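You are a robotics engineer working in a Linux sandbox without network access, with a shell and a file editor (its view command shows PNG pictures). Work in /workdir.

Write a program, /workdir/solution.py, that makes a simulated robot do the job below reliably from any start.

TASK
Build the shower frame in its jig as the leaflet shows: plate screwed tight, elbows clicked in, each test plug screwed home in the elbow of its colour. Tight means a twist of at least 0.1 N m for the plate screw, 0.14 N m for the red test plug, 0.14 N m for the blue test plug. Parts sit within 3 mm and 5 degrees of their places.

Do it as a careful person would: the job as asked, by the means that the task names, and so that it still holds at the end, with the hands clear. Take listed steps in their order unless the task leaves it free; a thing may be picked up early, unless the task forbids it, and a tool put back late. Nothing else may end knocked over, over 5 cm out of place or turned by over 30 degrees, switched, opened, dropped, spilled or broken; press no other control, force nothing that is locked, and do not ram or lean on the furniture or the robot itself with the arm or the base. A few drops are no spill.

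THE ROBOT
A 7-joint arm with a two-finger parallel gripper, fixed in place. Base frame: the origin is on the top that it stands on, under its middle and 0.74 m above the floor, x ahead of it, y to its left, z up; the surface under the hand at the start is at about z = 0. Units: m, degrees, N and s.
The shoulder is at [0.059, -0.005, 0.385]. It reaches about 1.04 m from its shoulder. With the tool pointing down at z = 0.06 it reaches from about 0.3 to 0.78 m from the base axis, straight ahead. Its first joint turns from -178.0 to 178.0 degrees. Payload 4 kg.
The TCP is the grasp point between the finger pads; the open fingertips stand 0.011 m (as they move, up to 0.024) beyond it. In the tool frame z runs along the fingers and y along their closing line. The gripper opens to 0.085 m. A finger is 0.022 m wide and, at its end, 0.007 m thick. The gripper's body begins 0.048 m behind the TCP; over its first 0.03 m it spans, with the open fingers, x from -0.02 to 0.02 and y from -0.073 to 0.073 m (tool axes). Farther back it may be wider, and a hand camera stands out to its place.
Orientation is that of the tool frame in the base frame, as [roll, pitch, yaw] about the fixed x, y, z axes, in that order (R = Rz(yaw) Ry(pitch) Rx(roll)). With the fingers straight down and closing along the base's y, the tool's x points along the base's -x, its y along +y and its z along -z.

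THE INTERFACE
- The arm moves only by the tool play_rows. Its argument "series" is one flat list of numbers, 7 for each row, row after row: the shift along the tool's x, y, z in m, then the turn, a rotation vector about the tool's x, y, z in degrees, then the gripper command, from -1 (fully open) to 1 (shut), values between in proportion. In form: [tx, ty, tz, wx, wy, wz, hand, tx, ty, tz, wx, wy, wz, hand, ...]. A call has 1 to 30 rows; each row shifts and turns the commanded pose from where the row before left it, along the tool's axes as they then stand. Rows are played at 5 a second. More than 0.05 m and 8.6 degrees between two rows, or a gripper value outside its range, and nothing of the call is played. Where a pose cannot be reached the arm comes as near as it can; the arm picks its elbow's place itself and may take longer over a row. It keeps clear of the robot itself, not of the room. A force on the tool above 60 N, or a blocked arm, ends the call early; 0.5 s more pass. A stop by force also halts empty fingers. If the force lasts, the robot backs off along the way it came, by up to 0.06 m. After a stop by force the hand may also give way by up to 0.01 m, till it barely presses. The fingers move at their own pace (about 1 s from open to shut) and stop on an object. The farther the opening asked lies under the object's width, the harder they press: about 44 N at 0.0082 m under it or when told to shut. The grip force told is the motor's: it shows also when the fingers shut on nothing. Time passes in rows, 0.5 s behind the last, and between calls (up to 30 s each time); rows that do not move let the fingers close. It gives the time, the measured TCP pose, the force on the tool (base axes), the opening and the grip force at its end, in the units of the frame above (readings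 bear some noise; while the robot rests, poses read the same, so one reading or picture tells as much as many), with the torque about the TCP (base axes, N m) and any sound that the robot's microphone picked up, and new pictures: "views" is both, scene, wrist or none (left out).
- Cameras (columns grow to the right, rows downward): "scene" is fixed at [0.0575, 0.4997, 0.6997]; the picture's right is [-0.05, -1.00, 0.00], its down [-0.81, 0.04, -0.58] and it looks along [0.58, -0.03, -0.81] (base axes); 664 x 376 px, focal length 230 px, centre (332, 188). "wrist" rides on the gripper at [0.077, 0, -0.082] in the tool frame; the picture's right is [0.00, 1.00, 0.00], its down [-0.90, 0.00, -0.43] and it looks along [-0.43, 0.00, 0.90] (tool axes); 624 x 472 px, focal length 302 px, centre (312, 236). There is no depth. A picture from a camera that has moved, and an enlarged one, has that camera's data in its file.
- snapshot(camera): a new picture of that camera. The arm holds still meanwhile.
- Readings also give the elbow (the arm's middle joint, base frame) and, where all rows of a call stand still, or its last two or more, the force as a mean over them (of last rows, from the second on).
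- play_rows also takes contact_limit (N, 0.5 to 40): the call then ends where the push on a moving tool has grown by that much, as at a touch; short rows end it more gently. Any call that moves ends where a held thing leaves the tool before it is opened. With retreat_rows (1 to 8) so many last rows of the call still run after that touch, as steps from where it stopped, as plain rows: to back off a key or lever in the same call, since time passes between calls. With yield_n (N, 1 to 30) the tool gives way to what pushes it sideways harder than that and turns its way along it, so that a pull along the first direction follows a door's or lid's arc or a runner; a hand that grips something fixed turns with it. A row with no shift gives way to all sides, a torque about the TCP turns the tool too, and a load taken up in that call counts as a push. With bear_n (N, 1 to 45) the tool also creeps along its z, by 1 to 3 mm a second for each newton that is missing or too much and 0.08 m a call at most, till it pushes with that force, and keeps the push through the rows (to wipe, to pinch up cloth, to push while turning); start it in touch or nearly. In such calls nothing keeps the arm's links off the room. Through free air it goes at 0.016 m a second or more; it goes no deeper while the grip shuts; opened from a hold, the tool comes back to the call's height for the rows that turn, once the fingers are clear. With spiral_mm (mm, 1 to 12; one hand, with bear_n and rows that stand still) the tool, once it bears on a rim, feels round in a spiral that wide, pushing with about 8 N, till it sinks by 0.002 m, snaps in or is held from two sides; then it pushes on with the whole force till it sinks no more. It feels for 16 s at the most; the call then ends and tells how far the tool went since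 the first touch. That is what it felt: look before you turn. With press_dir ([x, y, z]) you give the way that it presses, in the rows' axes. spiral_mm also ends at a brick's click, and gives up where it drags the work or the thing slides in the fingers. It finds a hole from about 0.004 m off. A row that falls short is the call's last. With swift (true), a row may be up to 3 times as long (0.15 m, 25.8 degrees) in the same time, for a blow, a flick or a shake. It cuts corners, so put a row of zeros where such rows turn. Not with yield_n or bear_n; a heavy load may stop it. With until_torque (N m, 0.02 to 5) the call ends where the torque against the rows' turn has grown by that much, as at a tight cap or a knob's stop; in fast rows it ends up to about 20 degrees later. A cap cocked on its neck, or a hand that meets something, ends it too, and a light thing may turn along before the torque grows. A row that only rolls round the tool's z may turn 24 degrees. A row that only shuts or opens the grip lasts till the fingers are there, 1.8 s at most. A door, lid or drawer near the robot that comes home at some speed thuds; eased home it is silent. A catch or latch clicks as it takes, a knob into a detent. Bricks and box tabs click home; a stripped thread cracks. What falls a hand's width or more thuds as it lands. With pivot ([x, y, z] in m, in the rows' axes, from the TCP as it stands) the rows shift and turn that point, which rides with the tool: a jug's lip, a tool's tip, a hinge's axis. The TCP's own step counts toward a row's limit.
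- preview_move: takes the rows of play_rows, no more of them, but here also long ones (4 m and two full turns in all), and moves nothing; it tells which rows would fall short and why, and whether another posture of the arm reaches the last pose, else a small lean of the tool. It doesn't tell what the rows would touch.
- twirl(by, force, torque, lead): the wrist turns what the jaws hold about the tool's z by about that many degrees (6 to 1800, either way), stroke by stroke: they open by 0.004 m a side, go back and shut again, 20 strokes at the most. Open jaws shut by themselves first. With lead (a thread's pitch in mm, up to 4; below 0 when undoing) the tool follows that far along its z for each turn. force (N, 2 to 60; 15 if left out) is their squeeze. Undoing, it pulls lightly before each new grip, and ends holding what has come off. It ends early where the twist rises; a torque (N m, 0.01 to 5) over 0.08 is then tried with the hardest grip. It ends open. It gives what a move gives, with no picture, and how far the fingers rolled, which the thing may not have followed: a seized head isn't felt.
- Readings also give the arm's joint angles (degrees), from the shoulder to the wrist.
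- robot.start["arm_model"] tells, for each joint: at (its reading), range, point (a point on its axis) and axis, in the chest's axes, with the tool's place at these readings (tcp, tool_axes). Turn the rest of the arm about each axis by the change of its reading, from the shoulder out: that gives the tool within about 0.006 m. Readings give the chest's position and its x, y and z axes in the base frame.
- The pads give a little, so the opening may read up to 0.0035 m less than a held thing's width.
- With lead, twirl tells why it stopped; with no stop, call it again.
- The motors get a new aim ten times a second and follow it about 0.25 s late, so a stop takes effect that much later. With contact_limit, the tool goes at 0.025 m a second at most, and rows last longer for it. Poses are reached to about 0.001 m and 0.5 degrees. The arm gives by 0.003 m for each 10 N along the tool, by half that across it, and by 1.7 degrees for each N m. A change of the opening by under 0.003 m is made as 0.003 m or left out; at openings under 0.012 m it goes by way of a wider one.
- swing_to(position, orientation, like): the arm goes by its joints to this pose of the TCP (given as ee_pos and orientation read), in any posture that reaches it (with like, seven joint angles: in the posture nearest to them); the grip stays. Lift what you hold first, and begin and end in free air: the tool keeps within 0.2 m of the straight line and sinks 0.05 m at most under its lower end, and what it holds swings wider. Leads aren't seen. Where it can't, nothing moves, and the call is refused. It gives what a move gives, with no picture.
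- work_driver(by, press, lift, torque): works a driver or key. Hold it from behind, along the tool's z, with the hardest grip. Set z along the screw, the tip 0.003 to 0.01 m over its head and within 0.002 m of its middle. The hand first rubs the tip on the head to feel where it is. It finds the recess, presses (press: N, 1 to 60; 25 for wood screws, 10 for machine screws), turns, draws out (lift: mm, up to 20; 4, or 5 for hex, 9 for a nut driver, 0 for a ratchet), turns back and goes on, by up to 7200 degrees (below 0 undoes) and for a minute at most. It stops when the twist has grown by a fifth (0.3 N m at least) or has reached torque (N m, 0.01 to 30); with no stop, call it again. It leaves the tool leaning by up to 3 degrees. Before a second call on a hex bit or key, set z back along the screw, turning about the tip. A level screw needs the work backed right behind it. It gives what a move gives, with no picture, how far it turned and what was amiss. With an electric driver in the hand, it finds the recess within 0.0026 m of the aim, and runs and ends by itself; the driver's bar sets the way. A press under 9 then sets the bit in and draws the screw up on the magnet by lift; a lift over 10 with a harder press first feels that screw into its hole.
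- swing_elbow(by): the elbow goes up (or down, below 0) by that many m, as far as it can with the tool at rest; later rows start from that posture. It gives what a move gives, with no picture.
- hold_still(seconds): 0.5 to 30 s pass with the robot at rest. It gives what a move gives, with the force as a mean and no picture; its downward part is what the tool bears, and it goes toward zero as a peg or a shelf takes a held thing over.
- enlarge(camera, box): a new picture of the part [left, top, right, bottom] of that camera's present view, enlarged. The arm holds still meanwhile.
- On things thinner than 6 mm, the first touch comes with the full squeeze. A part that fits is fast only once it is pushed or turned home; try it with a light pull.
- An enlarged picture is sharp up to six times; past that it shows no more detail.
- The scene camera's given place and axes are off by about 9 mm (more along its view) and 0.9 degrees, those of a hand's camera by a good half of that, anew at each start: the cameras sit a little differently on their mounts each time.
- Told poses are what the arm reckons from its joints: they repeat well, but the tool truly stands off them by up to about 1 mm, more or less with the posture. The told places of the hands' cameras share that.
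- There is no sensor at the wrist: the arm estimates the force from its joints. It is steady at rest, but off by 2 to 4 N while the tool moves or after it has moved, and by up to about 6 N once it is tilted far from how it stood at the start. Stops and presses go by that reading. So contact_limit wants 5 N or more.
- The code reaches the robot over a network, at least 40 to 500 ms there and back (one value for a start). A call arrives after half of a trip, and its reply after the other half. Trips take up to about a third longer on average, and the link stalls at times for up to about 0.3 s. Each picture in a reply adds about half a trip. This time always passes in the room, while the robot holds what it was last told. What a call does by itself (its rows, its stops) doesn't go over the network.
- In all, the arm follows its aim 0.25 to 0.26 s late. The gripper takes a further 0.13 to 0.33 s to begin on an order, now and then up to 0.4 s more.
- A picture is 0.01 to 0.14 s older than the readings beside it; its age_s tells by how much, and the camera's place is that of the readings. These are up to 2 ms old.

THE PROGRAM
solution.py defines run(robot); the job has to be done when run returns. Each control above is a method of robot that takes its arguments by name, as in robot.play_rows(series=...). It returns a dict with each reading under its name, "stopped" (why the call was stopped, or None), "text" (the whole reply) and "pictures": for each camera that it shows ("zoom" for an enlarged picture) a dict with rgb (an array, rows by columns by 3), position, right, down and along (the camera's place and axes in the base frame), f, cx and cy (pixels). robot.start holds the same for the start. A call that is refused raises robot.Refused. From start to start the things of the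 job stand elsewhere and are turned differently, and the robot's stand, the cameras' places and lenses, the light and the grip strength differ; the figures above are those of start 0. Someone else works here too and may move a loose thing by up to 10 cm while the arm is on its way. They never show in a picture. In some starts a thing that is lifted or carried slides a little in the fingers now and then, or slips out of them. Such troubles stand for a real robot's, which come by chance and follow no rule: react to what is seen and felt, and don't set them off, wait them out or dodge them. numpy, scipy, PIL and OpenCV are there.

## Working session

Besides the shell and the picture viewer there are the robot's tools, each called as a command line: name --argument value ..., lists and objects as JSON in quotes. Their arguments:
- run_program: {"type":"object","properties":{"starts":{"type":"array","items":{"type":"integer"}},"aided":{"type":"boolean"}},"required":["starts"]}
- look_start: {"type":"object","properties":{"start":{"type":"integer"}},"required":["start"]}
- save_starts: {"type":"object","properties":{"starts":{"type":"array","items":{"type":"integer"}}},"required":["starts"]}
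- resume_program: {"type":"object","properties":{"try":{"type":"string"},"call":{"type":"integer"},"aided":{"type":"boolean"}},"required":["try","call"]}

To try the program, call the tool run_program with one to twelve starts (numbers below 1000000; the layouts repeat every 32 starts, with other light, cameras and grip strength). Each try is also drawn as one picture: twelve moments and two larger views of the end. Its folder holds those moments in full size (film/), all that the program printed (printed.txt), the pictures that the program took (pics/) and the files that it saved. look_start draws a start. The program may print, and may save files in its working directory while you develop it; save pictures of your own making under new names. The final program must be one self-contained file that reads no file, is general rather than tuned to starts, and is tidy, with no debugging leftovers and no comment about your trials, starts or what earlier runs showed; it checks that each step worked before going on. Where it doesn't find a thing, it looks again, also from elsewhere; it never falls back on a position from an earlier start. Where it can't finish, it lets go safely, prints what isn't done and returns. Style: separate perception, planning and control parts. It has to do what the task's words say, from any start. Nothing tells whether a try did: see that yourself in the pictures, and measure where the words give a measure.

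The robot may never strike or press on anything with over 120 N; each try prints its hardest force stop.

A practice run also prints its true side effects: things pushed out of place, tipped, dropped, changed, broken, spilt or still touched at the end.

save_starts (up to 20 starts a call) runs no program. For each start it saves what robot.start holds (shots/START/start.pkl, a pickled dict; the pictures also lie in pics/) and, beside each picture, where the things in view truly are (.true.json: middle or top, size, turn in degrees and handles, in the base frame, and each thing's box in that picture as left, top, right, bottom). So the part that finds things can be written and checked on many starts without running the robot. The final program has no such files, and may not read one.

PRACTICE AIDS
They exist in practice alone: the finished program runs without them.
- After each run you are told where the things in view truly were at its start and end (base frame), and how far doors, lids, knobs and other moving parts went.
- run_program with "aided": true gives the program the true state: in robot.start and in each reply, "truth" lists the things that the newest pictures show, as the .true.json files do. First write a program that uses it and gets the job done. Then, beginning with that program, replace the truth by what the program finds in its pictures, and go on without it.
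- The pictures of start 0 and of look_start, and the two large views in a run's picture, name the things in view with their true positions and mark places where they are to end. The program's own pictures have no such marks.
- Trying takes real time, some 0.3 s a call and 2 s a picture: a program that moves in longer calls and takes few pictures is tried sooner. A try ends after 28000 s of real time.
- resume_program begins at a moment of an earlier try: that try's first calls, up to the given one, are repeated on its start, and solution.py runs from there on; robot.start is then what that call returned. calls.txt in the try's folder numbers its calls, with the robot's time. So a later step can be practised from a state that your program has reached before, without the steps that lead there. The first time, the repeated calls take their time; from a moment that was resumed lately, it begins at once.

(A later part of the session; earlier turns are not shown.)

```bash
cd /workdir; cat src/60_skills.py
```

```text
# =============================================================================
# Skills: looking, finding, picking up and putting down
# =============================================================================

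class Looker:
    """Takes the hand about by free ways and keeps the scene up to date."""

    def __init__(self, robot):
        self.arm, self.camera, self.scene = Arm(robot), Camera(), Scene()
        self.reach = Reach(robot.start)
        self.planner = Planner(self.reach, self.scene)
        self.first_picture = robot.start["pictures"]["wrist"]
        self.load, self.overview, self.specks = None, [], []

    def travel(self, goal):
        """Takes the hand to a pose by a free way."""
        arm, step = self.arm, 0.03 if self.load else 0.042
        for _ in range(6):
            up, hops, down = self.planner.route(arm.aim, arm.joints, goal, arm.opening, self.load)
            if gap(up[0], up[-1])[0] > 5 * MM:
                arm.follow(paced(up, step))
                self.check_load()
                continue
            there = all(self.hop(joints) for joints in hops)
            if there and np.any(np.greater(gap(down[0], goal), (0.01 * MM, 0.01))):
                there = arm.follow(paced(down, step), rest=2)
            self.check_load()
            if there:
                return arm.trust_readings()
        raise Trouble(f"the arm didn't get through: {arm.stopped or 'it fell short'}")

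    def hop(self, joints):
        """Swings the arm into a posture or, if that is refused, takes the tool along the same way by rows."""
        arm, reach = self.arm, self.reach
        try:
            return arm.swing(reach.pose_of(joints), joints)
        except arm.robot.Refused:
            return arm.follow(paced([arm.aim, *reach.sweep(arm.joints, joints)[1:]], 0.03), rest=2)

    def visit(self, spots):
        """Takes the open hand to the first of some poses to which there is a free way."""
        self.arm.grip(FULL_OPENING)
        for spot in itertools.islice(spots, 8):
            with contextlib.suppress(NoWay):
                return self.travel(spot)
        raise NoWay("found no place to look from")

    def check_load(self):
        if self.load and self.arm.opening < self.load.width - min(4 * MM, self.load.width / 2):
            thing, hold, _ = self.load
            thing.pose, self.load = self.arm.pose @ hold, None
            thing.pose[2, 3], thing.lost = self.scene.level, True
            raise Trouble(f"the {thing.name} has left the fingers")

    def look(self, point=None, radius=None):
        """A view from where the hand is, enlarged round a point if a radius is given."""
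        state = self.arm.pose, self.arm.opening, self.camera, self.load
        box = radius and View(self.first_picture, *state).box_round(point + np.vstack([np.eye(3), -np.eye(3)]) * radius)
        return View(self.arm.picture(box), *state)

    def look_at(self, thing):
        """A view that is enlarged if the thing is small."""
        return self.look() if thing.size > 0.06 else self.look(thing.middle, thing.size / 2 + 8 * MM)

    def look_down_at(self, point, distance, radius=None):
        """A view from about straight over a point."""
        self.visit(self.planner.viewpoints(point, distance, self.arm.aim, self.camera.mount))
        return self.look(point, radius)

    def sweep(self, azimuths, roll, leans):
        for azimuth, lean in zip(azimuths, itertools.cycle(leans)):
            self.travel(self.reach.polar(0.36, azimuth, 0.36, roll, (lean, -10)))
            self.overview.append(self.look())

    def overlook(self):
        """Sweeps the camera over the whole bench, there and back."""
        scene, self.overview = self.scene, []
        self.arm.grip(FULL_OPENING)
        self.sweep((80, 50, 20, -10), 90, (18, 0))
        jig = scene.jig.pose
        if jig is None:
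            matches = scene.chart(self.overview).match(scene.jig.pattern, scene.jig.yaws, scene.vacant, 1)
            jig = matches[0][1] if matches else np.eye(4)
        ahead = heading(jig[:3, 0])
        self.sweep(np.arange(-40, ahead - 71, -30), 90, (0,))
        self.sweep(np.linspace(ahead - 75, min(ahead + 78, 85), 6), -90, (-18, -18, 0, -18, -8, -8))
        return self.overview

    def survey(self):
        """Calibrates the camera and finds the jig and the kit."""
        arm, scene = self.arm, self.scene
        arm.move(shift(z=max(0, 0.36 - arm.pose[2, 3])) @ arm.pose)
        self.overlook()
        scene.level = self.camera.calibrate(self.overview)
        chart = scene.chart(self.overview)
        if not scene.search(chart, scene.jig):
            raise Trouble("can't find the jig")
        for thing in scene.things:
            if thing.pattern and thing.pose is None:
                scene.search(chart, thing)
        self.specks = scene.specks(chart)
        if all(stud.pose is not None for stud in scene.studs):
            scene.studs.sort(key=lambda stud: stud.pose[:3, 3] @ scene.jig.pose[:3, 1])

    def views_round(self, point, distance, count=3, apart=15):
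        """Views of a spot from a few sides, which lie so many degrees apart."""
        views, mount = [], self.camera.mount
        self.arm.grip(FULL_OPENING)
        for spot in self.planner.viewpoints(point, distance, self.arm.aim, mount):
            eye = (spot @ mount)[:3, 3]
            if all(angle_between(eye - point, view.pose[:3, 3] - point) > apart for view in views):
                with contextlib.suppress(NoWay):
                    self.travel(spot)
                    views.append(self.look())
            if len(views) == count:
                break
        if not views:
            raise NoWay("found no place to look from")
        return views

    def hunt(self, thing):
        """Finds a thing that isn't where it was, or whose place isn't known."""
        last, near = thing.pose, None if thing.pose is None else thing.middle
        thing.pose = None
        try:
            found = self.hunt_screw(thing, near) if thing in self.scene.screws else self.hunt_part(thing, near, last)
        finally:
            thing.lost = thing.pose is None
            thing.pose = last if thing.lost else thing.pose
        if not found:
            raise Trouble(f"can't find the {thing.name}")

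    def look_round(self, thing):
        """Sees whether the loose things near one still lie where they did, and finds those that don't."""
        others = [other for other in self.scene.loose_near(thing, 0.2) if not other.lost]
        view = self.look_down_at(thing.middle, 0.33) if others else None
        for other in others:
            found = fit(other.shape, other.pose, [view], (3 * MM, 3 * MM, 0, 0, 0, 2), self.scene.bodies(other))
            if found.count > 50 and found.support < 0.7 * other.sure:
                with contextlib.suppress(Trouble):
                    self.hunt(other)

    def hunt_part(self, thing, near, last):
        """Looks round a point and then all over the bench: for the thing on its foot, and else on any side."""
        scene = self.scene
        for centre, span in [(near, 0.25)] * (near is not None) + [(scene.jig.pose[:3, 3], 0.7)]:
            views = self.views_round(centre, 0.36, 4) if centre is near else self.overlook()
            if scene.search(scene.chart(views, centre[:2], (span + 0.1, span + 0.1)), thing, 0.68 * (thing.colours is not None)):
                return True
            if centre is near and scene.search_from(views, thing, [last], 0.72):
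                return True
            if thing.colours is not None:
                spot = scene.guess(views, thing, centre[:2], span)
                views = self.views_round(spot, 0.19 + 0.45 * thing.size, 5, 28)
                if scene.search_anyhow(views, thing, spot[:2], 0.06 + 0.6 * thing.size):
                    return True
        return False

    def hunt_screw(self, screw, near):
        """Takes a close look at one speck after another."""
        scene = self.scene

        def specks():
            if near is not None:
                yield from scene.specks(scene.chart(self.views_round(near, 0.27), near[:2], (0.2, 0.2)))[:4]
            while self.specks:
                yield self.specks.pop(0)
            yield from scene.specks(scene.chart(self.overlook()))

        for point in specks():
            with contextlib.suppress(NoWay):
                if scene.vacant(point[None, :2])[0] and scene.search_screw(screw, point, [self.look_down_at(point, 0.17, 0.025)]):
                    return True
        return False

    def refit(self, thing, views, reach, height=1.0, frame=None, tilt=0.0):
        """Corrects a thing's pose, which may be off by reach and height millimetres. Tells whether it showed."""
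        others = self.scene.bodies(thing, self.load and self.load.thing)
        slack = (reach * MM, reach * MM, height * MM, tilt, tilt, min(15, np.degrees(2 * reach * MM / thing.size)))
        found = fit(thing.shape, thing.pose, views, slack, others, shift(*thing.middle) if frame is None else frame)
        if found.support > thing.sure and found.count > 30:
            thing.pose = found.pose
            return True
        return False

    def sight(self, thing, tool):
        """Views a thing from near, if it can be done with the hand turned like the given tool pose."""
        distance, mount = 0.15 + 0.5 * thing.size, self.camera.mount
        spots = [shift(*(thing.middle - apply(tool, mount[:3, 3] + scale * distance * turn(EY, -22)[:3, 2]))) @ tool
                 for scale in (1, 1.15, 0.9, 1.4)]
        self.visit(spot for spot in itertools.chain(spots, self.planner.viewpoints(thing.middle, distance, tool, mount))
                   if self.planner.effort(spot) < 2.5 and self.planner.clearance(spot, FULL_OPENING) > 0.015)
        return self.look_at(thing)


class Handler(Looker):
    """Picks things up and sets them down."""

    def fetch(self, thing, grasps, seats, **how):
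        """Takes a thing up for one of the seats, by way of free bench if it lies badly. Returns that seat's number."""
        planner, screw = self.planner, thing in self.scene.screws
        for moved in range(4):
            if thing.pose is None or thing.lost:
                self.hunt(thing)
            self.look_round(thing)
            if planner.choose(thing, grasps, seats, 3 if screw and not moved else np.inf):
                break
            if screw:
                spots = planner.clear_spots(thing, lying_screw(0, 0, 0, 0), [grasps[:1]], seats[0][:3, 3])
                self.set_down(spots[self.pick(thing, lying_screw_grasps(), spots, **how)])
            else:
                grasp, spots = planner.way_to_clear(thing)
                self.set_down(spots[self.pick(thing, [grasp], spots)])
        return self.pick(thing, grasps, seats, **how)

    def approach(self, thing, grasps, seats):
        """Brings the open fingers over a thing, looking as they go. Returns the grasp, the seat and the way left."""
        def plan():
            choice = self.planner.choose(thing, grasps, seats)
            if choice is None:
                raise Trouble(f"found no way to take the {thing.name}")
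            return choice

        for _ in range(3):
            if thing.pose is None or thing.lost:
                self.hunt(thing)
            tilt = 4.0 * (thing not in self.scene.screws and thing.size < 0.1 and angle_between(thing.pose[:3, 2], EZ) > 5)
            thing.lost = not self.refit(thing, [self.sight(thing, plan()[0].on(thing))], 8, 1.5, tilt=tilt)
            if thing.lost:
                continue
            grasp, seat, opening = plan()
            tool, body = grasp.on(thing), apply(thing.pose, thing.shape.probes)
            near = body[np.linalg.norm(body - tool[:3, 3], axis=1) < 0.12]
            rise = (near[:, 2].max() + 0.012 - apply(tool, hand_shape(round(opening, 3)).probes)[:, 2].min()) * way_out(tool)
            self.arm.grip(opening)
            self.planner.failed.append(tool)
            self.travel(shift(*rise) @ tool)
            thing.lost = not self.refit(thing, [self.look_at(thing)], 3, tilt=tilt)
            if not thing.lost:
                return grasp, seat, rise
        raise Trouble(f"the {thing.name} isn't where it was seen")

    def pick(self, thing, grasps, seats, feel=False, height=0.012):
        """Takes a thing up so that it can go on one of the seats. Returns that seat's number.

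        With feel, the fingertips go down till they touch what the thing lies on.
        """
        arm = self.arm
        grasp, seat, rise = self.approach(thing, grasps, seats)
        tool = grasp.on(thing)
        arm.settle(shift(*rise) @ tool)
        if arm.move(shift(z=4 * MM * feel) @ tool, 0.005, contact_limit=9) and feel:
            arm.move(shift(z=-3 * MM) @ tool, 0.0015, contact_limit=6)
            thing.pose[2, 3] += np.clip((arm.pose - tool)[2, 3], -1.5 * MM, 1.5 * MM)
        if (arm.pose - tool)[2, 3] > 3 * MM:
            raise Trouble(f"the fingers met something on their way down to the {thing.name}")
        self.lift(thing, grasp, height)
        self.planner.failed.pop()
        return [other is seat for other in seats].index(True)

    def lift(self, thing, grasp, height):
        """Shuts the fingers on a thing, raises it a little and sees how it sits."""
        arm = self.arm
        arm.grip(0)
        tumbled = thing not in self.scene.screws and angle_between(thing.pose[:3, 2], EZ) > 15
        wider = 2 * MM + 3 * MM * tumbled + 0.035 * abs(grasp.askew[1, 2])
        if not (3 * MM < arm.opening if grasp.rough else -4 * MM < arm.opening - grasp.width < wider):
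            thing.lost = tumbled
            raise Trouble(f"the fingers closed to {arm.opening / MM:.0f} mm on the {thing.name}")
        width = 6 * MM if grasp.rough else min(arm.opening, grasp.width)
        self.load = Load(thing, grasp.askew @ inv(arm.pose) @ thing.pose, width)
        arm.move(shift(z=height) @ arm.aim, 0.008, rest=1)
        if not grasp.rough:
            self.weigh_up(self.look_at_load())

    def look_at_load(self):
        self.check_load()
        self.load.thing.pose = self.arm.pose @ self.load.hold
        return self.look_at(self.load.thing)

    def weigh_up(self, view):
        """Sees how the load sits in the fingers, where it may have slid."""
        thing, hold, width = self.load
        pads = view.tool @ shift(z=fingertip(view.opening) - min(0.01, width / 3))

        def settled(pose, slide, sag):
            return fit(thing.shape, pose, [view], (slide, 1.5 * MM, slide, 1.5, sag, 1.5), frame=pads)

        found = settled(view.tool @ hold, MM, 1.5)
        slid = settled(settled(view.tool @ hold, 2.5 * MM if thing.size < 0.03 else 14 * MM, 10).pose, MM, 1.5)
        found = slid if slid.support > found.support + (0.15 if thing.size < 0.03 else 0.03) else found
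        if found.support < thing.sure:
            raise Trouble(f"can't make out the {thing.name} in the fingers")
        self.load = Load(thing, inv(view.tool) @ found.pose, width)

    def straighten(self, tip):
        """Takes a round load to hang along the fingers, its tip where it was seen, if it nearly does."""
        hold = self.load.hold
        if angle_between(hold[:3, 2], -EZ) < 4:
            straight = tool_down((0, 0, 0), heading(hold[:3, 0]))
            self.load = self.load._replace(hold=shift(*(apply(hold, tip) - apply(straight, tip))) @ straight)

    def line_up(self, seat, height, guides, peeks=()):
        """Brings the load to a height over seat(), which follows the guides as they are seen again."""
        views = []
        for peek in peeks:
            spots = [shift(*np.multiply(peek, scale)) @ shift(z=height) @ seat() @ inv(self.load.hold)
                     for scale in (1, 0.7, 0.4)]
            for spot in [spot for spot in spots if self.planner.is_free([spot, spot], 0.015, self.arm.opening, self.load)][:1]:
                self.travel(spot)
                views.append(self.look())
        self.travel(shift(z=height) @ seat() @ inv(self.load.hold))
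        views.append(self.look_at_load())
        self.weigh_up(views[-1])
        for guide in guides:
            self.refit(guide, views, 2, frame=seat() if len(guides) == 1 else None)

    def lower(self, seat, entry, offsets, force=10, above=1.5 * MM, beyond=2.5 * MM):
        """Sets the load on its seat, slowly from the entry height on. Returns the seat as it was felt.

        Where the load is pushed aside on its way it follows that push; where it meets a rim it tries beside it.
        """
        arm, offsets, followed = self.arm, list(offsets), 0
        place = seat @ shift(*(np.array(offsets.pop(0)) * MM))
        while True:
            tool = place @ inv(self.load.hold)
            arm.settle(shift(z=entry) @ tool)
            arm.move(shift(z=-beyond) @ tool, 0.002, contact_limit=force)
            self.check_load()
            left = arm.pose @ self.load.hold - place
            if left[2, 3] < above:
                return place
            if np.hypot(*left[:2, 3]) > 0.9 * MM and followed < 3:
                place, followed = shift(*(1.3 * left[:2, 3])) @ place, followed + 1
            elif offsets:
                place = seat @ shift(*(np.array(offsets.pop(0)) * MM))
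            else:
                raise Trouble(f"the {self.load.thing.name} stays {left[2, 3] / MM:.0f} mm over its seat")

    def let_go(self, spare=4 * MM, rise=0.05):
        """Opens the fingers and rises clear of the load."""
        arm, (thing, hold, _) = self.arm, self.load
        thing.pose, self.load = arm.pose @ hold, None
        arm.grip(min(FULL_OPENING, max(arm.opening + 2 * spare + 2 * MM, 13 * MM)))
        arm.move(shift(*rise * way_out(arm.aim)) @ arm.aim, 0.02, rest=1)

    def put_aside(self):
        """Sets the load down on free bench or, if there is no way there, on what lies under it."""
        thing, hold, width = self.load
        thing.pose = self.arm.pose @ hold
        for spot in self.planner.places_to_release(thing, Grasp(inv(hold), width, (), 0)):
            with contextlib.suppress(NoWay):
                return self.set_down(spot)
        self.sink()
        self.planner.failed.append(thing.pose @ inv(hold))

    def set_down(self, spot):
        self.travel(shift(z=0.02) @ spot @ inv(self.load.hold))
        self.sink()

    def sink(self):
        """Lowers the load till it touches, and lets it go."""
        arm, (thing, hold, _) = self.arm, self.load
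        height = apply(arm.aim @ hold, thing.shape.probes)[:, 2].min() - self.scene.level
        arm.move(shift(z=-height - 4 * MM) @ arm.aim, 0.003, contact_limit=7)
        self.check_load()
        self.let_go()
        thing.lost = thing not in self.scene.screws

    def press_down(self, tool, opening, height, done):
        """Comes down from a height and presses with the fingertips, harder and harder till done() is true."""
        arm = self.arm
        arm.grip(opening)
        self.travel(shift(z=height) @ tool)
        arm.settle(shift(z=height - 2 * MM) @ tool)
        if not arm.move(shift(z=-5 * MM) @ tool, 0.002, contact_limit=6):
            for force in (25, 35, 45):
                if not done():
                    arm.bear(force)
            if not done():
                arm.move(shift(z=-2.5 * MM) @ arm.aim, 0.001, rest=2)
            arm.bear(2)
        arm.move(shift(z=0.03 + height) @ arm.aim, 0.01)
        return done()
```

```bash
cd /workdir; cat src/70_job.py
```

```text
# =============================================================================
# The job, in the leaflet's order
# =============================================================================

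SCREW_TWIST, PLUG_TWIST = 0.1, 0.3


def either_way(pose):
    return [pose, pose @ turn(EZ, 180)]


def round_about(*radii):
    """Offsets at which to try for a hole: the middle, and then rings round it."""
    return [(0, 0)] + [(radius * np.cos(angle), radius * np.sin(angle)) for ring, radius in enumerate(radii)
                       for angle in np.linspace(0, 2 * np.pi, 5 + 3 * ring)[:-1] + ring]


class Builder(Handler):
    """The steps of the job. Each starts with an empty hand and may be begun anew after a Trouble."""

    def install(self, thing, grasps, seats, guides, height, entry, tries, peeks=(), snug=None, above=1.5 * MM):
        """Takes a part to one of its seats() and sees that it sits there."""
        number = self.fetch(thing, grasps, seats())
        self.line_up(lambda: seats()[number], height, guides, peeks)
        place = self.lower(seats()[number], entry, tries, above=above)
        if snug is not None:
            self.arm.move(shift(*snug) @ place @ inv(self.load.hold), 0.002)
        self.let_go()
        thing.pose = place
        if not self.sits(thing):
            raise Trouble(f"the {thing.name} doesn't sit in its place")

    def sits(self, thing):
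        """Whether a part is seen level and at its height, close to where it should be."""
        place = thing.pose
        thing.lost = not self.refit(thing, self.views_round(thing.middle, 0.15 + 0.5 * thing.size, 2, 25), 4, 3, tilt=1.5)
        off = apply(thing.pose, thing.shape.probes) - apply(place, thing.shape.probes)
        thing.lost |= off[:, 2].max() > 5.5 * MM or np.hypot(*off.mean(0)[:2]) > 4 * MM
        if not thing.lost:
            thing.pose = flat(*thing.pose[:2, 3], place[2, 3], heading(thing.pose[:3, 0]))
        return not thing.lost

    def fit_stud(self, stud, side):
        jig = self.scene.jig
        self.install(stud, stud_grasps(), lambda: either_way(jig.pose @ shift(0, side * 135 * MM, 15 * MM)),
                     [jig], 0.04, 0.022, round_about(1.5), [jig.pose[:3, 1] * -side * 0.065 + (0, 0, 0.015)],
                     snug=jig.pose[:3, :3] @ (1.6, 1.6, 0) * MM, above=3 * MM)

    def fit_noggin(self, noggin, side):
        scene = self.scene

        def seats():
            ends = []
            for stud in scene.studs:
                far = np.sign(stud.pose[:3, 0] @ scene.jig.pose[:3, 0])
                ends.append(apply(stud.pose, (far * side * 60 * MM, 0, 31 * MM)))
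            return either_way(flat(*np.mean(ends, axis=0), heading(ends[1] - ends[0])))

        tries = [(x, 0) for x in (0, 0.6, -0.6, 1.2, -1.2, 1.8, -1.8)]
        peeks = [scene.jig.pose[:3, 1] * s * 0.09 + (0, 0, 0.03) for s in SIDES]
        self.install(noggin, noggin_grasps(), seats, scene.studs, 0.045, 0.035, tries, peeks, above=7 * MM)

    def plate_seat(self):
        scene = self.scene
        return min(either_way(scene.drilled_noggin.pose @ shift(z=32 * MM)),
                   key=lambda pose: pose[:3, 0] @ scene.jig.pose[:3, 1])

    def fit_plate(self):
        scene = self.scene
        self.install(scene.plate, plate_grasps(), lambda: [self.plate_seat()], [scene.drilled_noggin], 0.02, 0.005,
                     [(0, 0)], [scene.jig.pose[:3, 0] * -0.06 + (0, 0, 0.03)], above=3.5 * MM)

    def square_plate(self):
        """Sees that the loose plate lies square over its holes; if it doesn't, slides it there."""
        scene, arm, plate = self.scene, self.arm, self.scene.plate
        for tries in range(4):
            plate.pose = flat(*plate.pose[:2, 3], self.plate_seat()[2, 3], heading(plate.pose[:3, 0]))
            views = [self.look_down_at(plate.middle, 0.22)]
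            if not (self.refit(plate, views, 4, 0) or self.refit(plate, self.views_round(plate.middle, 0.25), 9, 0)):
                self.hunt(plate)
            self.refit(scene.drilled_noggin, views, 2, 0)
            seat = self.plate_seat()
            distance, angle = gap(plate.pose, seat)
            if distance < 1.3 * MM and angle < 0.7 or tries == 3:
                break
            if distance > 0.02 or angle > 25 or angle_between(plate.pose[:3, 2], EZ) > 3:
                self.fit_plate()
                continue
            grasp = min(pinches([(0, 0, 3, 0, 0)], 52), key=lambda grasp: self.reach.strain(seat @ grasp.tool))
            tool = flat(*plate.pose[:2, 3], seat[2, 3], heading(plate.pose[:3, 0])) @ grasp.tool
            arm.grip(66 * MM)
            self.travel(shift(z=0.03) @ tool)
            arm.settle(shift(z=0.02) @ tool)
            if arm.move(tool, 0.004, contact_limit=8):
                arm.grip(0)
                arm.move(seat @ grasp.tool, 0.001, rest=1)
                arm.grip(66 * MM)
                plate.pose = seat
            arm.move(shift(z=0.04) @ arm.aim, 0.015)
        if distance > 2.5 * MM or angle > 2:
            raise Trouble("the mixer plate lies askew")

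    def stand_screw(self, screw):
        """Takes a lying screw slantwise and lets it down into a hole of the stand."""
        stand = self.scene.stand

        def seats():
            return [stand.pose @ flat(x * MM, 0, 28 * MM, yaw) for x in (-22, 22) for yaw in range(0, 360, 15)]

        if stand.pose is None or not self.refit(stand, [self.look_down_at(stand.middle, 0.18)], 4):
            self.hunt(stand)
        number = self.fetch(screw, slanted_screw_grasps(), seats(), feel=True)
        self.line_up(lambda: seats()[number], 8 * MM, [stand])
        seat = seats()[number]
        tips = apply(seat @ inv(self.load.hold), hand_shape(0.011).probes)[:, 2].min() - stand.pose[2, 3] - 15 * MM
        self.lower(shift(z=-tips) @ seat, 6 * MM + tips, round_about(1.6, 3), 6, 2.5 * MM)
        self.let_go(3 * MM)
        screw.pose = flat(*seat[:2, 3], stand.pose[2, 3] + 23 * MM, 0)

    def insert_screw(self, screw, side):
        """Takes a screw by way of the stand and lets it down through the plate into its insert."""
        if screw.pose is None or screw.lost:
            self.hunt(screw)
        if angle_between(screw.pose[:3, 2], EZ) > 30:
            self.stand_screw(screw)
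        self.square_plate()
        mouth = self.plate_seat() @ shift(side * 25 * MM)
        found = fit(bore_shape(), mouth, [self.look_down_at(mouth[:3, 3], 0.15, 0.01)], (2 * MM, 2 * MM, 0, 0, 0, 0))
        if found.support < 0.4:
            raise Trouble("the insert doesn't show through the plate's hole")
        seat = found.pose @ shift(z=9 * MM)
        screw.pose = flat(*screw.pose[:3, 3], heading(mouth[:3, 0]))
        self.pick(screw, upright_screw_grasps([90]), [seat], height=0.014)
        self.line_up(lambda: seat, 0.016, [])
        self.straighten((0, 0, -0.016))
        self.lower(seat, 0.014, round_about(1.4, 2.6), 6, 2.5 * MM)
        self.let_go(2 * MM, 0.016)
        screw.pose = seat
        if not self.refit(screw, [self.look_at(screw)], 1.5, 3):
            screw.lost = True
            raise Trouble(f"the {screw.name} doesn't stand in its insert")

    def hover_over(self, thing, opening, height, roll):
        """Brings the fingers over the axis of a screw or plug, turned back by roll for a stroke."""
        self.arm.grip(opening)
        self.travel(tool_down(thing.pose[:3, 3] + height * EZ, self.reach.azimuth(thing.pose[:3, 3]) + roll))

    def turn_screw(self, screw, tight):
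        """Turns a screw by its head till that is just over the plate, or else on till the pads slide round it."""
        arm, opening = self.arm, 15 * MM
        self.hover_over(screw, opening, 0.04, 110)
        if not self.refit(screw, [self.look_at(screw)], 2, 3):
            raise Trouble(f"the {screw.name} doesn't show in its insert")
        yaw, plate = heading(arm.aim[:3, 0]), self.plate_seat()[2, 3] + 3 * MM
        arm.settle(tool_down((*screw.pose[:2, 3], screw.pose[2, 3] + 6 * MM + fingertip(opening)), yaw))
        arm.move(tool_down((*screw.pose[:2, 3], plate - 4 * MM + fingertip(opening)), yaw), 0.0015, contact_limit=6)
        touch = arm.pose[2, 3]
        if abs(touch - fingertip(opening) - plate) > 2 * MM:
            raise Trouble(f"the fingers don't get down round the {screw.name}")
        plate, before, stuck = touch - fingertip(opening), None, 0

        def stroke(degrees, rate, clear, **options):
            arm.move(tool_down((*screw.pose[:2, 3], touch + clear), yaw), 0.002, rest=1)
            arm.trust_readings()
            arm.grip(0)
            through = arm.roll(degrees, rate, **options)
            held = arm.opening > 9 * MM
            if not held:
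                arm.move(shift(z=4 * MM) @ arm.aim, 0.002)
            arm.grip(opening)
            arm.roll(-((yaw - heading(arm.aim[:3, 0]) + 30) % 360 - 30), rest=1)
            return held, through

        for _ in range(24):
            left = screw.pose[2, 3] - plate
            if left < 1.3 * MM and not tight:
                return arm.move(shift(z=0.04) @ arm.aim, 0.01)
            degrees = 225 if left > 1.3 * MM else 135
            clear = max(left - 2.5 * MM, 0.25 * MM + min(degrees / 330 * MM, max(left, 0)))
            held, _ = stroke(degrees, 22.5 if left > 1.3 * MM else 15, 0.2 * MM if stuck else clear)
            view = self.look_at(screw)
            if not (self.refit(screw, [view], 0.4, 2) or self.refit(screw, [view], 1.5, 1)):
                raise Trouble(f"the {screw.name} doesn't show in its insert")
            still = before is not None and looks_the_same(before, view, apply(screw.pose, (0, 0, 4 * MM)), 2.8 * MM)
            before, stuck = view, stuck + held if still else 0
            if stuck == 2:
                break
        if stuck < 2 or screw.pose[2, 3] - plate > 1.5 * MM:
            raise Trouble(f"the {screw.name} doesn't go home")
        felt = 0
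        for _ in range(8):
            stroke(24, 3, 0)
            felt += stroke(20, 4, 0.2 * MM, until_torque=SCREW_TWIST) == (True, False)
            if felt == 2:
                return arm.move(shift(z=0.04) @ arm.aim, 0.01)
        raise Trouble(f"the {screw.name} is home, but its twist wasn't felt")

    def elbow_seat(self, colour):
        scene = self.scene
        ring = apply(scene.plate.pose, ((75 if colour == "blue" else -75) * MM, 0, 3 * MM))
        clip = min(apply(scene.clip_noggin.pose, [(s * 75 * MM, 0, 0) for s in SIDES]),
                   key=lambda point: np.linalg.norm(point - ring))
        return flat(*ring, heading(clip - ring))

    def lay_elbow(self, colour):
        """Lays an elbow with its foot in the ring of its colour and its pipe in the clip."""
        scene = self.scene
        views = self.views_round(apply(self.elbow_seat(colour), (0.05, 0, 0)), 0.24, 2)
        for guide in (scene.plate, scene.clip_noggin):
            if not self.refit(guide, views, 4, 0):
                raise Trouble(f"the {guide.name} doesn't show in its place")
        self.install(scene.elbows[colour], elbow_grasps(), lambda: [shift(z=MM) @ self.elbow_seat(colour)], [],
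                     0.03, 0.014, round_about(1.2))

    def click_in(self, colour):
        """Presses on an elbow's socket, or beside it if the plug is in it, till it snaps."""
        arm, elbow = self.arm, self.scene.elbows[colour]
        spot, opening, height = (0, 0, 40 * MM), 19 * MM, 0.012
        if self.scene.plugs[colour].riding:
            spot, opening, height = (36 * MM, 0, 23 * MM), 0, 0.07
        yaw = heading(elbow.pose[:3, 0]) + 180 if opening == 0 else self.reach.azimuth(elbow.pose[:3, 3])
        arm.heard = []
        return self.press_down(tool_down(apply(elbow.pose, spot) + fingertip(opening) * EZ, yaw), opening, height,
                               lambda: "snap" in arm.heard)

    def fit_elbow(self, colour):
        self.lay_elbow(colour)
        if not self.click_in(colour):
            raise Trouble(f"the {colour} elbow didn't click")

    def set_plug(self, colour):
        """Stands a plug in the thread of its elbow."""
        scene, plug, elbow = self.scene, self.scene.plugs[colour], self.scene.elbows[colour]
        if not self.refit(elbow, [self.look_down_at(elbow.pose[:3, 3] + 0.03 * EZ, 0.19)], 3, 0):
            raise Trouble(f"the {elbow.name} doesn't show in its place")
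        seats = [flat(*elbow.pose[:2, 3], elbow.pose[2, 3] + 33 * MM, yaw) for yaw in range(0, 360, 30)]
        seat = seats[self.fetch(plug, plug_grasps(), seats)]
        self.line_up(lambda: seat, 0.02, [])
        self.lower(shift(z=2.5 * MM) @ seat, 9 * MM, round_about(1.2, 2.4), 6, 2.5 * MM, 0)
        self.let_go()
        plug.pose = seat
        plug.lost = not self.refit(plug, [self.look_at(plug)], 1.5, 3)
        if plug.lost:
            raise Trouble(f"the {plug.name} doesn't stand in its elbow")

    def find_plug(self, colour):
        """Sees how a plug stands in its elbow, whichever way it is turned."""
        plug, elbow = self.scene.plugs[colour], self.scene.elbows[colour]
        views = self.views_round(elbow.pose[:3, 3] + 0.05 * EZ, 0.19, 2)
        found = max((fit(plug.shape, shift(z=30 * MM) @ elbow.pose @ turn(EZ, spin), views, (2 * MM, 2 * MM, 3 * MM, 0, 0, 14),
                         self.scene.bodies(plug)) for spin in plug.spins), key=lambda found: found.merit)
        if found.merit < plug.sure:
            raise Trouble(f"the {plug.name} doesn't show in its elbow")
        plug.pose = flat(*found.pose[:3, 3], heading(found.pose[:3, 0]))

    def tighten_plug(self, colour):
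        """Turns a plug with the fingers loose round its wing, like a spanner, till the wing pries them apart."""
        arm, plug, elbow = self.arm, self.scene.plugs[colour], self.scene.elbows[colour]
        out, tight, opening = self.reach.azimuth(plug.pose[:3, 3]), False, 13.5 * MM

        def pries():
            arm.roll(-6)
            for _ in range(8):
                arm.roll(2.5, rest=1)
                if arm.opening > opening + 2.2 * MM:
                    return True
            return False

        for _ in range(16):
            self.secure(colour)
            self.hover_over(plug, opening, 0.07, 50 + wrap(heading(plug.pose[:3, 0]) - out - 50, 180))
            if not self.refit(plug, [self.look_at(plug)], 1.5, 1.5):
                self.find_plug(colour)
                continue
            left = plug.pose[2, 3] - elbow.pose[2, 3] - 27.5 * MM
            if tight and left < 2 * MM:
                return
            yaw = heading(arm.aim[:3, 0]) + wrap(heading(plug.pose[:3, 0]) - heading(arm.aim[:3, 0]), 180)
            tool = tool_down(plug.pose[:3, 3] + (20 * MM + fingertip(opening)) * EZ, yaw)
            arm.settle(shift(z=0.02) @ tool)
            if not arm.move(tool, 0.005, contact_limit=6):
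                arm.move(shift(z=0.025) @ arm.aim, 0.01)
                self.find_plug(colour)
                continue
            through = arm.roll(min(190, wrap(yaw - out) + 130), 6.5 if left < 1.8 * MM else 15, until_torque=PLUG_TWIST)
            tight = (not through or arm.opening > opening + 1.5 * MM) and pries()
            turned = max(0, (yaw - heading(arm.pose[:3, 0]) + 20) % 360 - 30 - 6 * tight)
            arm.roll(-10 - 6 * tight)
            arm.grip(2 * opening)
            arm.move(shift(z=0.025) @ arm.aim, 0.01)
            plug.pose = plug.pose @ turn(EZ, -turned) @ shift(z=-turned / 360 * 1.8 * MM)
        raise Trouble(f"the {plug.name} doesn't go home")

    def secure(self, colour):
        """Clicks an elbow in again, with its plug, if it was heard to pop out."""
        plug, elbow = self.scene.plugs[colour], self.scene.elbows[colour]
        plug.riding |= [sound for sound in self.arm.heard if sound in ("pop", "snap")][-1:] == ["pop"]
        if plug.riding and not (self.sits(elbow) and self.click_in(colour)):
            self.fit_elbow(colour)
        plug.riding = False

    def inspect(self):
        """Measures the finished frame against the jig."""
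        scene = self.scene
        places = [(scene.studs[0], 0, -135, 15, 0), (scene.studs[1], 0, 135, 15, 0),
                  (scene.drilled_noggin, 60, 0, 46, 90), (scene.clip_noggin, -60, 0, 46, 90), (scene.plate, 60, 0, 78, 90),
                  (scene.elbows["red"], 60, 75, 81, 0), (scene.elbows["blue"], 60, -75, 81, 0)]
        self.arm.grip(FULL_OPENING)
        views = self.views_round(apply(scene.jig.pose, (0, 0, 0.06)), 0.33)
        self.refit(scene.jig, views, 1.5, 0)
        for thing, x, y, z, yaw in places:
            thing.pose[2, 3] = scene.jig.pose[2, 3] + z * MM
            seen = self.refit(thing, views, 4, 0)
            distance, angle = min((gap(thing.pose, place) for place in either_way(scene.jig.pose @ flat(x * MM, y * MM, z * MM, yaw))),
                                  key=lambda both: both[1])
            if not seen or distance > 3 * MM or angle > 5:
                print(f"the {thing.name} isn't seen in its place" + f": {distance / MM:.1f} mm, {angle:.1f} degrees off" * seen)

    def steps(self):
        scene, partial = self.scene, functools.partial
        return [("survey of the bench", self.survey),
                *[(f"{name} stud in the jig", lambda i=i: self.fit_stud(scene.studs[i], SIDES[i]))
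                  for i, name in enumerate(("right", "left"))],
                ("drilled noggin on the studs", partial(self.fit_noggin, scene.drilled_noggin, 1)),
                ("clip noggin on the studs", partial(self.fit_noggin, scene.clip_noggin, -1)),
                ("mixer plate on the drilled noggin", self.fit_plate),
                *[(f"{screw.name} in its insert", partial(self.insert_screw, screw, side))
                  for screw, side in zip(scene.screws, SIDES)],
                *[(f"{screw.name} run down", partial(self.turn_screw, screw, False)) for screw in scene.screws],
                ("mixer plate square", self.square_plate),
                *[(f"{screw.name} tight", partial(self.turn_screw, screw, True)) for screw in scene.screws],
                *[(f"{colour} elbow clicked in", partial(self.fit_elbow, colour)) for colour in COLOURS],
                *[step for colour in COLOURS for step in (
                    (f"{colour} test plug in its elbow", partial(self.set_plug, colour)),
                    (f"{colour} test plug tight", partial(self.tighten_plug, colour)))],
                ("inspection of the frame", self.inspect)]

    def free_hand(self):
        """Puts down what the fingers hold, or else lets go and rises a little."""
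        arm = self.arm
        if self.load:
            self.put_aside()
        elif arm.pose[2, 3] < 0.17:
            arm.grip(min(FULL_OPENING, max(arm.opening + 5 * MM, 15 * MM)))
            arm.move(shift(*0.04 * way_out(arm.aim)) @ arm.aim, 0.01)

    def withdraw(self):
        self.free_hand()
        self.arm.grip(FULL_OPENING)
        self.travel(self.reach.polar(0.36, self.reach.azimuth(self.arm.aim[:3, 3]), 0.33))

    def attempt(self, name, step):
        """Tries a step a few times. Tells whether it worked."""
        for tries in range(7):
            try:
                if tries:
                    self.free_hand()
                step()
                return True
            except (Trouble, self.arm.robot.Refused) as trouble:
                print(f"{name}: {trouble}")
        return False


def run(robot):
    builder = Builder(robot)
    steps = builder.steps()
    while steps and builder.attempt(*steps[0]):
        steps.pop(0)
    builder.attempt("hand clear", builder.withdraw)
    print("not done: " + "; ".join(name for name, _ in steps) if steps else "the shower frame is built")
```

```bash
cd /workdir; ls -la /tmp/a.png; cat dev/t36.py dev/t28.py dev/fake.py dev/drill.py; cat src/20_parts.py
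```

```text
-rw-r--r-- 1 agent agent 17505 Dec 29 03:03 /tmp/a.png
from t27 import *
from t29 import show
ims=[]
for run,name in (('046_start158','first stud'),('046_start159','blue elbow'),('046_start161','mixer plate'),('046_start165','drilled noggin'),('046_start164','red test plug'),('045_start156','drilled noggin')):
    st,sc,pl=state_at_end(run); t={t.name:t for t in sc.things}[name]; print(run,name,show(t.pose),[(o.name,round(distance_between(t.shape,t.pose,o.shape,o.pose,0.05)*1e3)) for o in sc.things if o is not t and o.pose is not None and distance_between(t.shape,t.pose,o.shape,o.pose,0.05)<0.04])
    n=[0]*4; rooms=[]
    for g in tumbled_grasps(name):
        tool=g.on(t)
        if tool[2,2]<-0.55:
            n[0]+=1
            if np.isfinite(pl.effort(tool)):
                n[1]+=1; op=min(g.width+2*g.spares[-1],FULL_OPENING)
                if pl.straddles(t,tool,g.width,op): n[2]+=1; rooms.append(pl.room_for(t,tool,g.width,op))
    print('   ',n,np.sort(rooms)[-5:]*1e3)
    im=plan_view(sc,[(t.shape,t.pose,(255,0,0))],800); c=int((0.95-t.middle[1])*800),int((0.9-t.middle[0])*800); im=np.pad(im,((200,200),(220,220),(0,0)),constant_values=255)
    ims.append(im[c[1]+200-160:c[1]+200+160,c[0]+220-212:c[0]+220+212])
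grid(ims,3,424)
# tumbled parts on the bench, with perfect perception
from t18 import *
import collections as C
seed=int(sys.argv[1]); rng=np.random.default_rng(seed); np.random.seed(seed); import t18; t18.rng=rng
runs=list({int(k[9:])%32:k for k in LAYOUTS}.values())
_route=Planner.route; NW=[]
def route(s,start,joints,goal,opening,load):
    try: return _route(s,start,joints,goal,opening,load)
    except NoWay:
        if load or sys._getframe(2).f_code.co_name=='approach': NW.append(1); pickle.dump((run,{t.name:t.pose for t in s.scene.things},start,joints,goal,opening,load and (load.thing.name,load.hold,load.width)),open(f'/tmp/nw_{seed}_{k}.pkl','wb'))
        raise
Planner.route=route
kinds=sys.argv[3:] or ['stud','noggin','plate','elbow','plug']
for k in range(int(sys.argv[2])):
    run=runs[rng.integers(len(runs))]; kind=kinds[k%len(kinds)]
    st,sc,pl=load_state(run,1)
    if any(t.pose is None for t in sc.things if t not in sc.screws): continue
    b=Fake(sc,pl,st); b.arm.swings=0; i={'stud':1,'noggin':3,'plate':5,'elbow':13,'plug':15}[kind]
    J=sc.jig.pose
    for t,x,y,z,yaw,when in [(sc.studs[0],0,-135,15,0,1),(sc.studs[1],0,135,15,0,2),(sc.drilled_noggin,60,0,46,90,3),(sc.clip_noggin,-60,0,46,90,4),(sc.plate,60,0,78,-90,5),(sc.elbows['red'],60,75,81,180,13),(sc.elbows['blue'],60,-75,81,180,14)]:
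        if when<i: t.pose=J@flat(x*MM,y*MM,z*MM,yaw)
    t={'stud':sc.studs[0],'noggin':sc.drilled_noggin,'plate':sc.plate,'elbow':sc.elbows['red'],'plug':sc.plugs['red']}[kind]
    while True:
        up=t.shape.toppled(unit(rng.normal(0,1,3)))
        if angle_between(up,EZ)>15 and (abs(up[0])<0.9 or kind=='plug'): break
    rest=stood_on(up); rest=shift(*-apply(rest,t.shape.filling.mean(0))[:2],-apply(rest,t.shape.probes)[:,2].min())@rest
    t.pose=random_spot(sc,t,rest); t0=time.process_time(); mid=t.middle
    print(run,kind,f't{angle_between(up,EZ):.0f}',(mid[:2]*1e3).round(),end=' ')
    ok=play(b,i,i,False) if 0 else None
    S.fit=nofit
    try: b.steps()[i][1](); res='ok'
    except Exception as e: res='FAIL '+repr(e)+str([f.name for f in traceback.extract_tb(e.__traceback__)][2:])
    print(res,f'cpu{time.process_time()-t0:.0f}',' '.join(n.replace('lift ','').replace('down ','') for n in b.notes if n!='hunt'),flush=True)
# kinematic fake robot with perfect perception, to exercise the planner and the flow of steps
from S import *
import traceback
class FakeArm(Arm):
    def __init__(s, pose, reach, b):
        s.order, s.heard, s.aim, s.pose, s.opening, s.stopped, s.reach, s.b = -1.0, [], pose, pose, 0.085, None, reach, b
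        s.rows = 0; s.robot = type('R', (), dict(Refused=KeyError)); s.upd(); s.worst = (1, None)
    def upd(s):
        p = s.reach.posture(s.pose, getattr(s, 'joints', None))
        if p is None: raise RuntimeError('out of reach')
        jump = np.abs(p[0] - getattr(s, 'joints', p[0])).max(); s.joints = p[0]
        if jump > 60 or np.abs(p[0][4:]).max() > 170: s.b.notes.append(f'JUMP{jump:.0f} {p[0].round()}')
    def swing(s, goal, joints):
        s.aim = s.pose = goal; s.rows += np.abs(joints - s.joints).max() / 5; s.joints = joints; s.swings = getattr(s, 'swings', 0) + 1; return True
    def follow(s, poses, rest=0, wary=True, **o):
        for p in poses: s.aim = s.pose = p; s.upd(); s.rows += 1
        return True
    def grip(s, w): s.opening = w
    def picture(s, box=None): return s.b.first_picture
class Fake(Builder):
    def __init__(s, sc, pl, st):
        s.scene, s.planner, s.reach = sc, pl, pl.reach; s.camera = Camera(); s.camera.mount = st['mount']
        s.arm = FakeArm(pl.reach.polar(0.36, 0, 0.36), pl.reach, s); s.first_picture = st['lens']; s.load = None; s.notes = []
    def look(s, *a): return type('V', (), dict(pose=s.arm.pose @ s.camera.mount))
    def refit(s, *a, **k): return True
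    def weigh_up(s, v): pass
    def look_round(s, t): s.look_down_at(t.middle, 0.33)
    def check_load(s): pass
    def hunt(s, t):
        s.views_round(t.middle, 0.36, 4); s.views_round(t.middle, 0.19 + 0.45 * t.size, 5, 28); t.lost = False
        s.notes.append('hunt')
    def lift(s, thing, grasp, height):
        s.arm.opening = grasp.width; s.load = Load(thing, inv(s.arm.pose) @ thing.pose, grasp.width); s.arm.move(shift(z=height) @ s.arm.aim)
        s.notes.append(f'lift c{grasp.cost:.1f} e{s.planner.effort(s.arm.pose):.1f}')
    def lower(s, seat, entry, *a, **k):
        s.arm.move(seat @ inv(s.load.hold)); return seat
    def set_down(s, spot):
        t = s.load.thing; s.travel(shift(z=0.02) @ spot @ inv(s.load.hold)); s.arm.move(spot @ inv(s.load.hold)); s.let_go(); s.notes.append(f'down t{angle_between(t.pose[:3,2],EZ):.0f}')
        if t not in s.scene.screws:
            up = t.shape.toppled(unit(t.pose[2, :3] + np.random.normal(0, 0.04, 3))); mid = t.middle
            R = stood_on(t.pose[:3, :3] @ up) @ t.pose; t.pose = R; R[:2, 3] += (mid - t.middle)[:2] + np.random.normal(0, 0.005, 2) * (angle_between(up, EZ) > 15)
            R[2, 3] += s.scene.level - apply(R, t.shape.probes)[:, 2].min(); s.notes.append(f'>{angle_between(up, EZ):.0f}')
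    def square_plate(s): s.look_down_at(s.scene.plate.middle, 0.22)
    def turn_screw(s, t, tight): s.hover_over(t, 0.015, 0.04, 110)
    def click_in(s, c, top=0.04):
        e = s.scene.elbows[c]; s.arm.grip(0.019); s.travel(tool_down(e.pose[:3, 3] + (top + 0.036) * EZ, heading(e.pose[:3, 3] - s.reach.shoulder))); return True
    def tighten_plug(s, c):
        for r in (-40, 139): s.hover_over(s.scene.plugs[c], 0.0135, 0.07, r)
import S
_fit = S.fit
def nofit(shape, pose, *a, **k): return Fit(pose, 1, 100)
def play(b, first=1, last=99, say=True):
    S.fit = nofit; ok = True
    for i, (name, step) in enumerate(b.steps()):
        if i < first or i > last: continue
        t = time.process_time(); b.notes = []; r0 = b.arm.rows
        try: step()
        except Exception as e:
            print('  FAIL', i, name, repr(e), [f.name for f in traceback.extract_tb(e.__traceback__)][1:], b.notes); ok = False; break
        if say or 'JUMP' in str(b.notes) or len(b.notes) > 4 or time.process_time() - t > 20: print('  ', i, name, f'cpu{time.process_time() - t:.0f} rows{b.arm.rows - r0:.0f} sw{b.arm.swings}', b.notes)
    S.fit = _fit
    return ok
# ---- development only: lets go of parts, well tilted, on their way; the screws and the tightening are left out
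_hop = Looker.hop; PLAN = {}
def hop(s, joints):
    if not PLAN:
        rng = np.random.default_rng(int(np.asarray(s.first_picture['rgb'], np.int64).sum())); sc = s.scene
        pick = lambda ts: ts[rng.integers(len(ts))]
        parts = {pick(sc.studs): 42, pick(list(sc.elbows.values())): 35, sc.plugs['red']: 25, sc.plugs['blue']: 10, pick([sc.plate, sc.clip_noggin, sc.drilled_noggin]): 5}
        PLAN.update({t.name: (rng.uniform(0, 1), rng.normal(0, 1, 3) * (5, 10, 5) + (pick((-a, a)), 0, 0)) for t, a in parts.items()}, done=None)
        log('PLAN', list(PLAN))
    if s.load and PLAN.get(s.load.thing.name):
        share, tilt = PLAN[s.load.thing.name]; PLAN[s.load.thing.name] = None; arm = s.arm
        _hop(s, arm.joints + share * (joints - arm.joints))
        for goal in [shift(z=z) @ arm.aim @ twist([0, 0, 0, *np.radians(tilt * k)]) for z in (0.005, 0.02) for k in (1, -1)]:
            if s.planner.is_free(sampled([arm.aim, goal]), 0.005, arm.opening, s.load): arm.move(goal, 0.02); break
        else: tilt = tilt * 0
        print('DROP', s.load.thing.name, arm.pose[:3, 3], tilt.round()); arm.grip(min(0.085, arm.opening + 0.03)); arm.grip(0)
        return False
    return _hop(s, joints)
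Looker.hop = hop
_steps = Builder.steps
Builder.steps = lambda s: [(n, f if i not in (6, 7, 8, 9, 11, 12, 16, 18, 19) else (lambda: None)) for i, (n, f) in enumerate(_steps(s))]


# =============================================================================
# The kit: shapes in millimetres, each standing on z = 0, and where they belong
# =============================================================================

SIDES = (-1, 1)
COLOURS = ("red", "blue")


def jig_shape():
    shape = Shape(4).box((-128, 128), (-182, 182), (0, 15))
    for stud, s in itertools.product((-135, 135), SIDES):
        stop = [(0, 15), (0, 29), (3, 33), (16, 33), (16, 15)]
        shape.prism([(stud + s * (19.8 + a), z) for a, z in stop], 0, -30, 30)
        shape.prism([(s * (110.8 + a), z) for a, z in stop], 1, stud - 19, stud + 19)
    return shape


def stand_shape():
    """The block with two holes, in which a screw can be stood upright."""
    shape = Shape(2).box((-40, 40), (-18, 18), (0, 15))
    return shape.circle((-22, 0, 15), 3.5, spacing=0.7).circle((22, 0, 15), 3.5, spacing=0.7)


def stud_shape():
    housing = [(24.5, 63), (23, 61.4), (23, 47), (-23, 47), (-23, 61.4), (-24.5, 63)]
    outline = [(-110, 0), (110, 0), (110, 63), *[(at + x, z) for at in (60, -60) for x, z in housing], (-110, 63)]
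    shape = Shape().prism(outline, 1, -19, 19, solid=False).box((-110, 110), (-19, 19), (0, 47), False)
    for x in ((-110, -84), (-36, 36), (84, 110)):
        shape.box(x, (-19, 19), (0, 63), False)
    return shape


def noggin_shape():
    notch = [(19.4, 0), (19.4, 16), (-19.4, 16), (-19.4, 0)]
    outline = [(-170, 32), (170, 32), (170, 0), *[(at + x, z) for at in (135, -135) for x, z in notch], (-170, 0)]
    shape = Shape().prism(outline, 1, -22.5, 22.5, solid=False).box((-170, 170), (-22.5, 22.5), (16, 32), False)
    for x in ((-170, -154.4), (-115.6, 115.6), (154.4, 170)):
        shape.box(x, (-22.5, 22.5), (0, 32), False)
    return shape


def with_inserts(shape):
    for x, radius in itertools.product((-25, 25), (3.3, 6.05)):
        shape.circle((x, 0, 32), radius, spacing=1)
    return shape


def with_clips(shape):
    shape.spacing = 2
    jaw = [(13, 32), (13, 57), (11, 57), (8, 52.7), (8, 41)]
    for at in (-75, 75):
        outline = [(at + x, z) for x, z in jaw] + [(at - x, z) for x, z in jaw[::-1]]
        shape.prism(outline, 1, -8, 8, solid=False).box((at - 13, at + 13), (-8, 8), (32, 41), False)
        for s in SIDES:
            shape.prism([(at + s * x, z) for x, z in jaw[:4] + [(8, 32)]], 1, -8, 8, edges=False)
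    return shape


def plate_shape():
    """The blue ring lies towards +x, the long flange towards +y."""
    shape = Shape(2.5).box((-103.7, 103.7), (-26, 26), (0, 3))
    shape.box((-103.7, 103.7), (23.8, 26), (3, 19)).box((-45.3, 45.3), (-26, -23.8), (3, 19))
    for s in SIDES:
        shape.circle((s * 25, 0, 3), 3.95, spacing=0.8)
        for radius in (18.75, 22):
            shape.circle((s * 75, 0, 7), radius, spacing=2)
    return shape


def screw_shape():
    """The head sits on z = 0 and the shank hangs below it."""
    shape = Shape(0.4).rod((0, 0), 5.42, 2, 0, 2.9).rod((0, 0), 2.85, 2, -15.2, 0, ())
    return shape.circle((0, 0, 4.15), 4.3).circle((0, 0, -16), 2.2)


def lying_screw(x, y, z, yaw):
    """The pose of a screw that rests on its head's rim and its tip, the head towards yaw."""
    return flat(x, y, z + 5.4 * MM, yaw) @ turn(EY, 79)


def bore_shape():
    """The mouth of a threaded insert."""
    return Shape(0.4).circle((0, 0, 0), 3.3)


def elbow_shape():
    """The socket stands on the origin and the tail runs along +x."""
    shape = Shape(2).rod((0, 0), 18, 2, 0, 4).rod((0, 0), 13.8, 2, 4, 40, (1,)).circle((0, 0, 40), 11)
    shape.rod((0, 14), 9.1, 0, 14, 32, (1,)).rod((0, 14), 7.5, 0, 32, 150, ()).rod((0, 14), 14, 0, 150, 180)
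    return shape.circle((50, 0, 14), 7.55, 0).circle((85, 0, 14), 7.55, 0)


def plug_shape():
    """The wing runs along x."""
    shape = Shape(1.2).rod((0, 0), 10.3, 2, 0, 12.3, (0,)).rod((0, 0), 16, 2, 12.3, 16.5)
    return shape.box((-16.7, 16.7), (-4.8, 4.8), (16.5, 37))


def leaflet_shape():
    """The leaflet leans back along +x from its foot at the origin."""
    shape = Shape(8).loop([(0, -210, 1), (0, 210, 1), (190, 210, 265), (190, -210, 265)])
    return shape.prism([(0, 0), (195, 0), (195, 267), (188, 267), (0, 3)], 1, -210, 210, edges=False)


def driver_shape():
    """The handle lies round the origin and the shaft runs along +x."""
    shape = Shape().rod((0, 15), 3, 0, 54, 150, ()).rod((0, 15), 15, 0, -35, 5, (), solid=False)
    return shape.box((-54, 54), (-18, 18), (0, 33), False)


def room_shape():
    """The limits of the work area, behind the jig and to its right."""
    shape = Shape().box((450, 2000), (-2000, 2000), (-1000, 2000), False)
    return shape.box((-2000, 2000), (-2000, -720), (-1000, 2000), False)


def pedestal_shape():
    """The robot's own foot, base plate, column and mast."""
    shape = Shape().box((-120, 124), (-133, 220), (72, 104), False).rod((25, 0), 85, 2, 0, 72, ())
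    return shape.rod((60, 0), 52, 2, 104, 440, ()).rod((-40, 175), 45, 2, 104, 900, ())


def fingertip(opening):
    """How far the fingertips stand beyond the TCP at an opening."""
    return MM * float(np.interp(opening / MM, (0, 11, 30, 50, 60, 70, 78, 85),
                                (24.3, 24.2, 23.3, 20.8, 18.8, 16.2, 13.6, 11)))


@functools.lru_cache(maxsize=64)
def hand_shape(opening, whole=False):
    """The fingers in the tool frame, or the whole hand with its cameras and the wrist."""
    half, tip = opening / MM / 2, fingertip(opening) / MM
    shape = Shape().box((-20, 20), (-38, 38), (-80, -48 if whole else -60), False)
    for s in SIDES:
        shape.box((-11, 11), sorted((s * half, s * (half + 7))), (tip - 38, tip), False)
        for rib in ([(6, 3.5), (11.3, 6), (13.2, 14), (13.2, 46), (6, 46)], [(6, 17), (12, 17), (28, 46), (6, 46)]):
            shape.prism([(s * (half + y), tip - z) for y, z in rib], 0, -8, 8, edges=False)
        links = [(half + 1, tip - 48), (half + 3, tip - 38), (half + 14, tip - 38), (half + 32, tip - 48),
                 (min(half + 58, 73), -75), (8, -80)]
        shape.prism([(s * y, z) for y, z in links], 0, -20, 20, edges=False)
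    if whole:
        shape.rod((0, 0), 39, 2, -125, -76, ()).rod((0, 0), 47, 2, -350, -125, ())
        shape.box((55, 99), (-18, 18), (-115, -66), False).box((28, 74), (-48, 48), (-178, -113), False)
        shape.box((-68, -30), (-22, 22), (-117, -62), False)
    return shape


def pad_edges(opening):
    """The crisp edges of the two finger pads in the tool frame."""
    shape, half, tip = Shape(0.8), opening / MM / 2, fingertip(opening) / MM
    for s in SIDES:
        shape.line((-11, s * half, tip - 30), (-11, s * half, tip - 6))
        shape.line((-5, s * half, tip), (5, s * half, tip))
        shape.line((11, s * (half + 1.52), tip - 35), (11, s * (half + 1.52), tip - 6))
        shape.line((11, s * (half + 6.53), tip - 33), (11, s * (half + 6.53), tip - 6))
        shape.line((11, s * (half + 2.5), tip - 37.5), (11, s * (half + 6), tip - 37.5), 0.3)
    return shape
```

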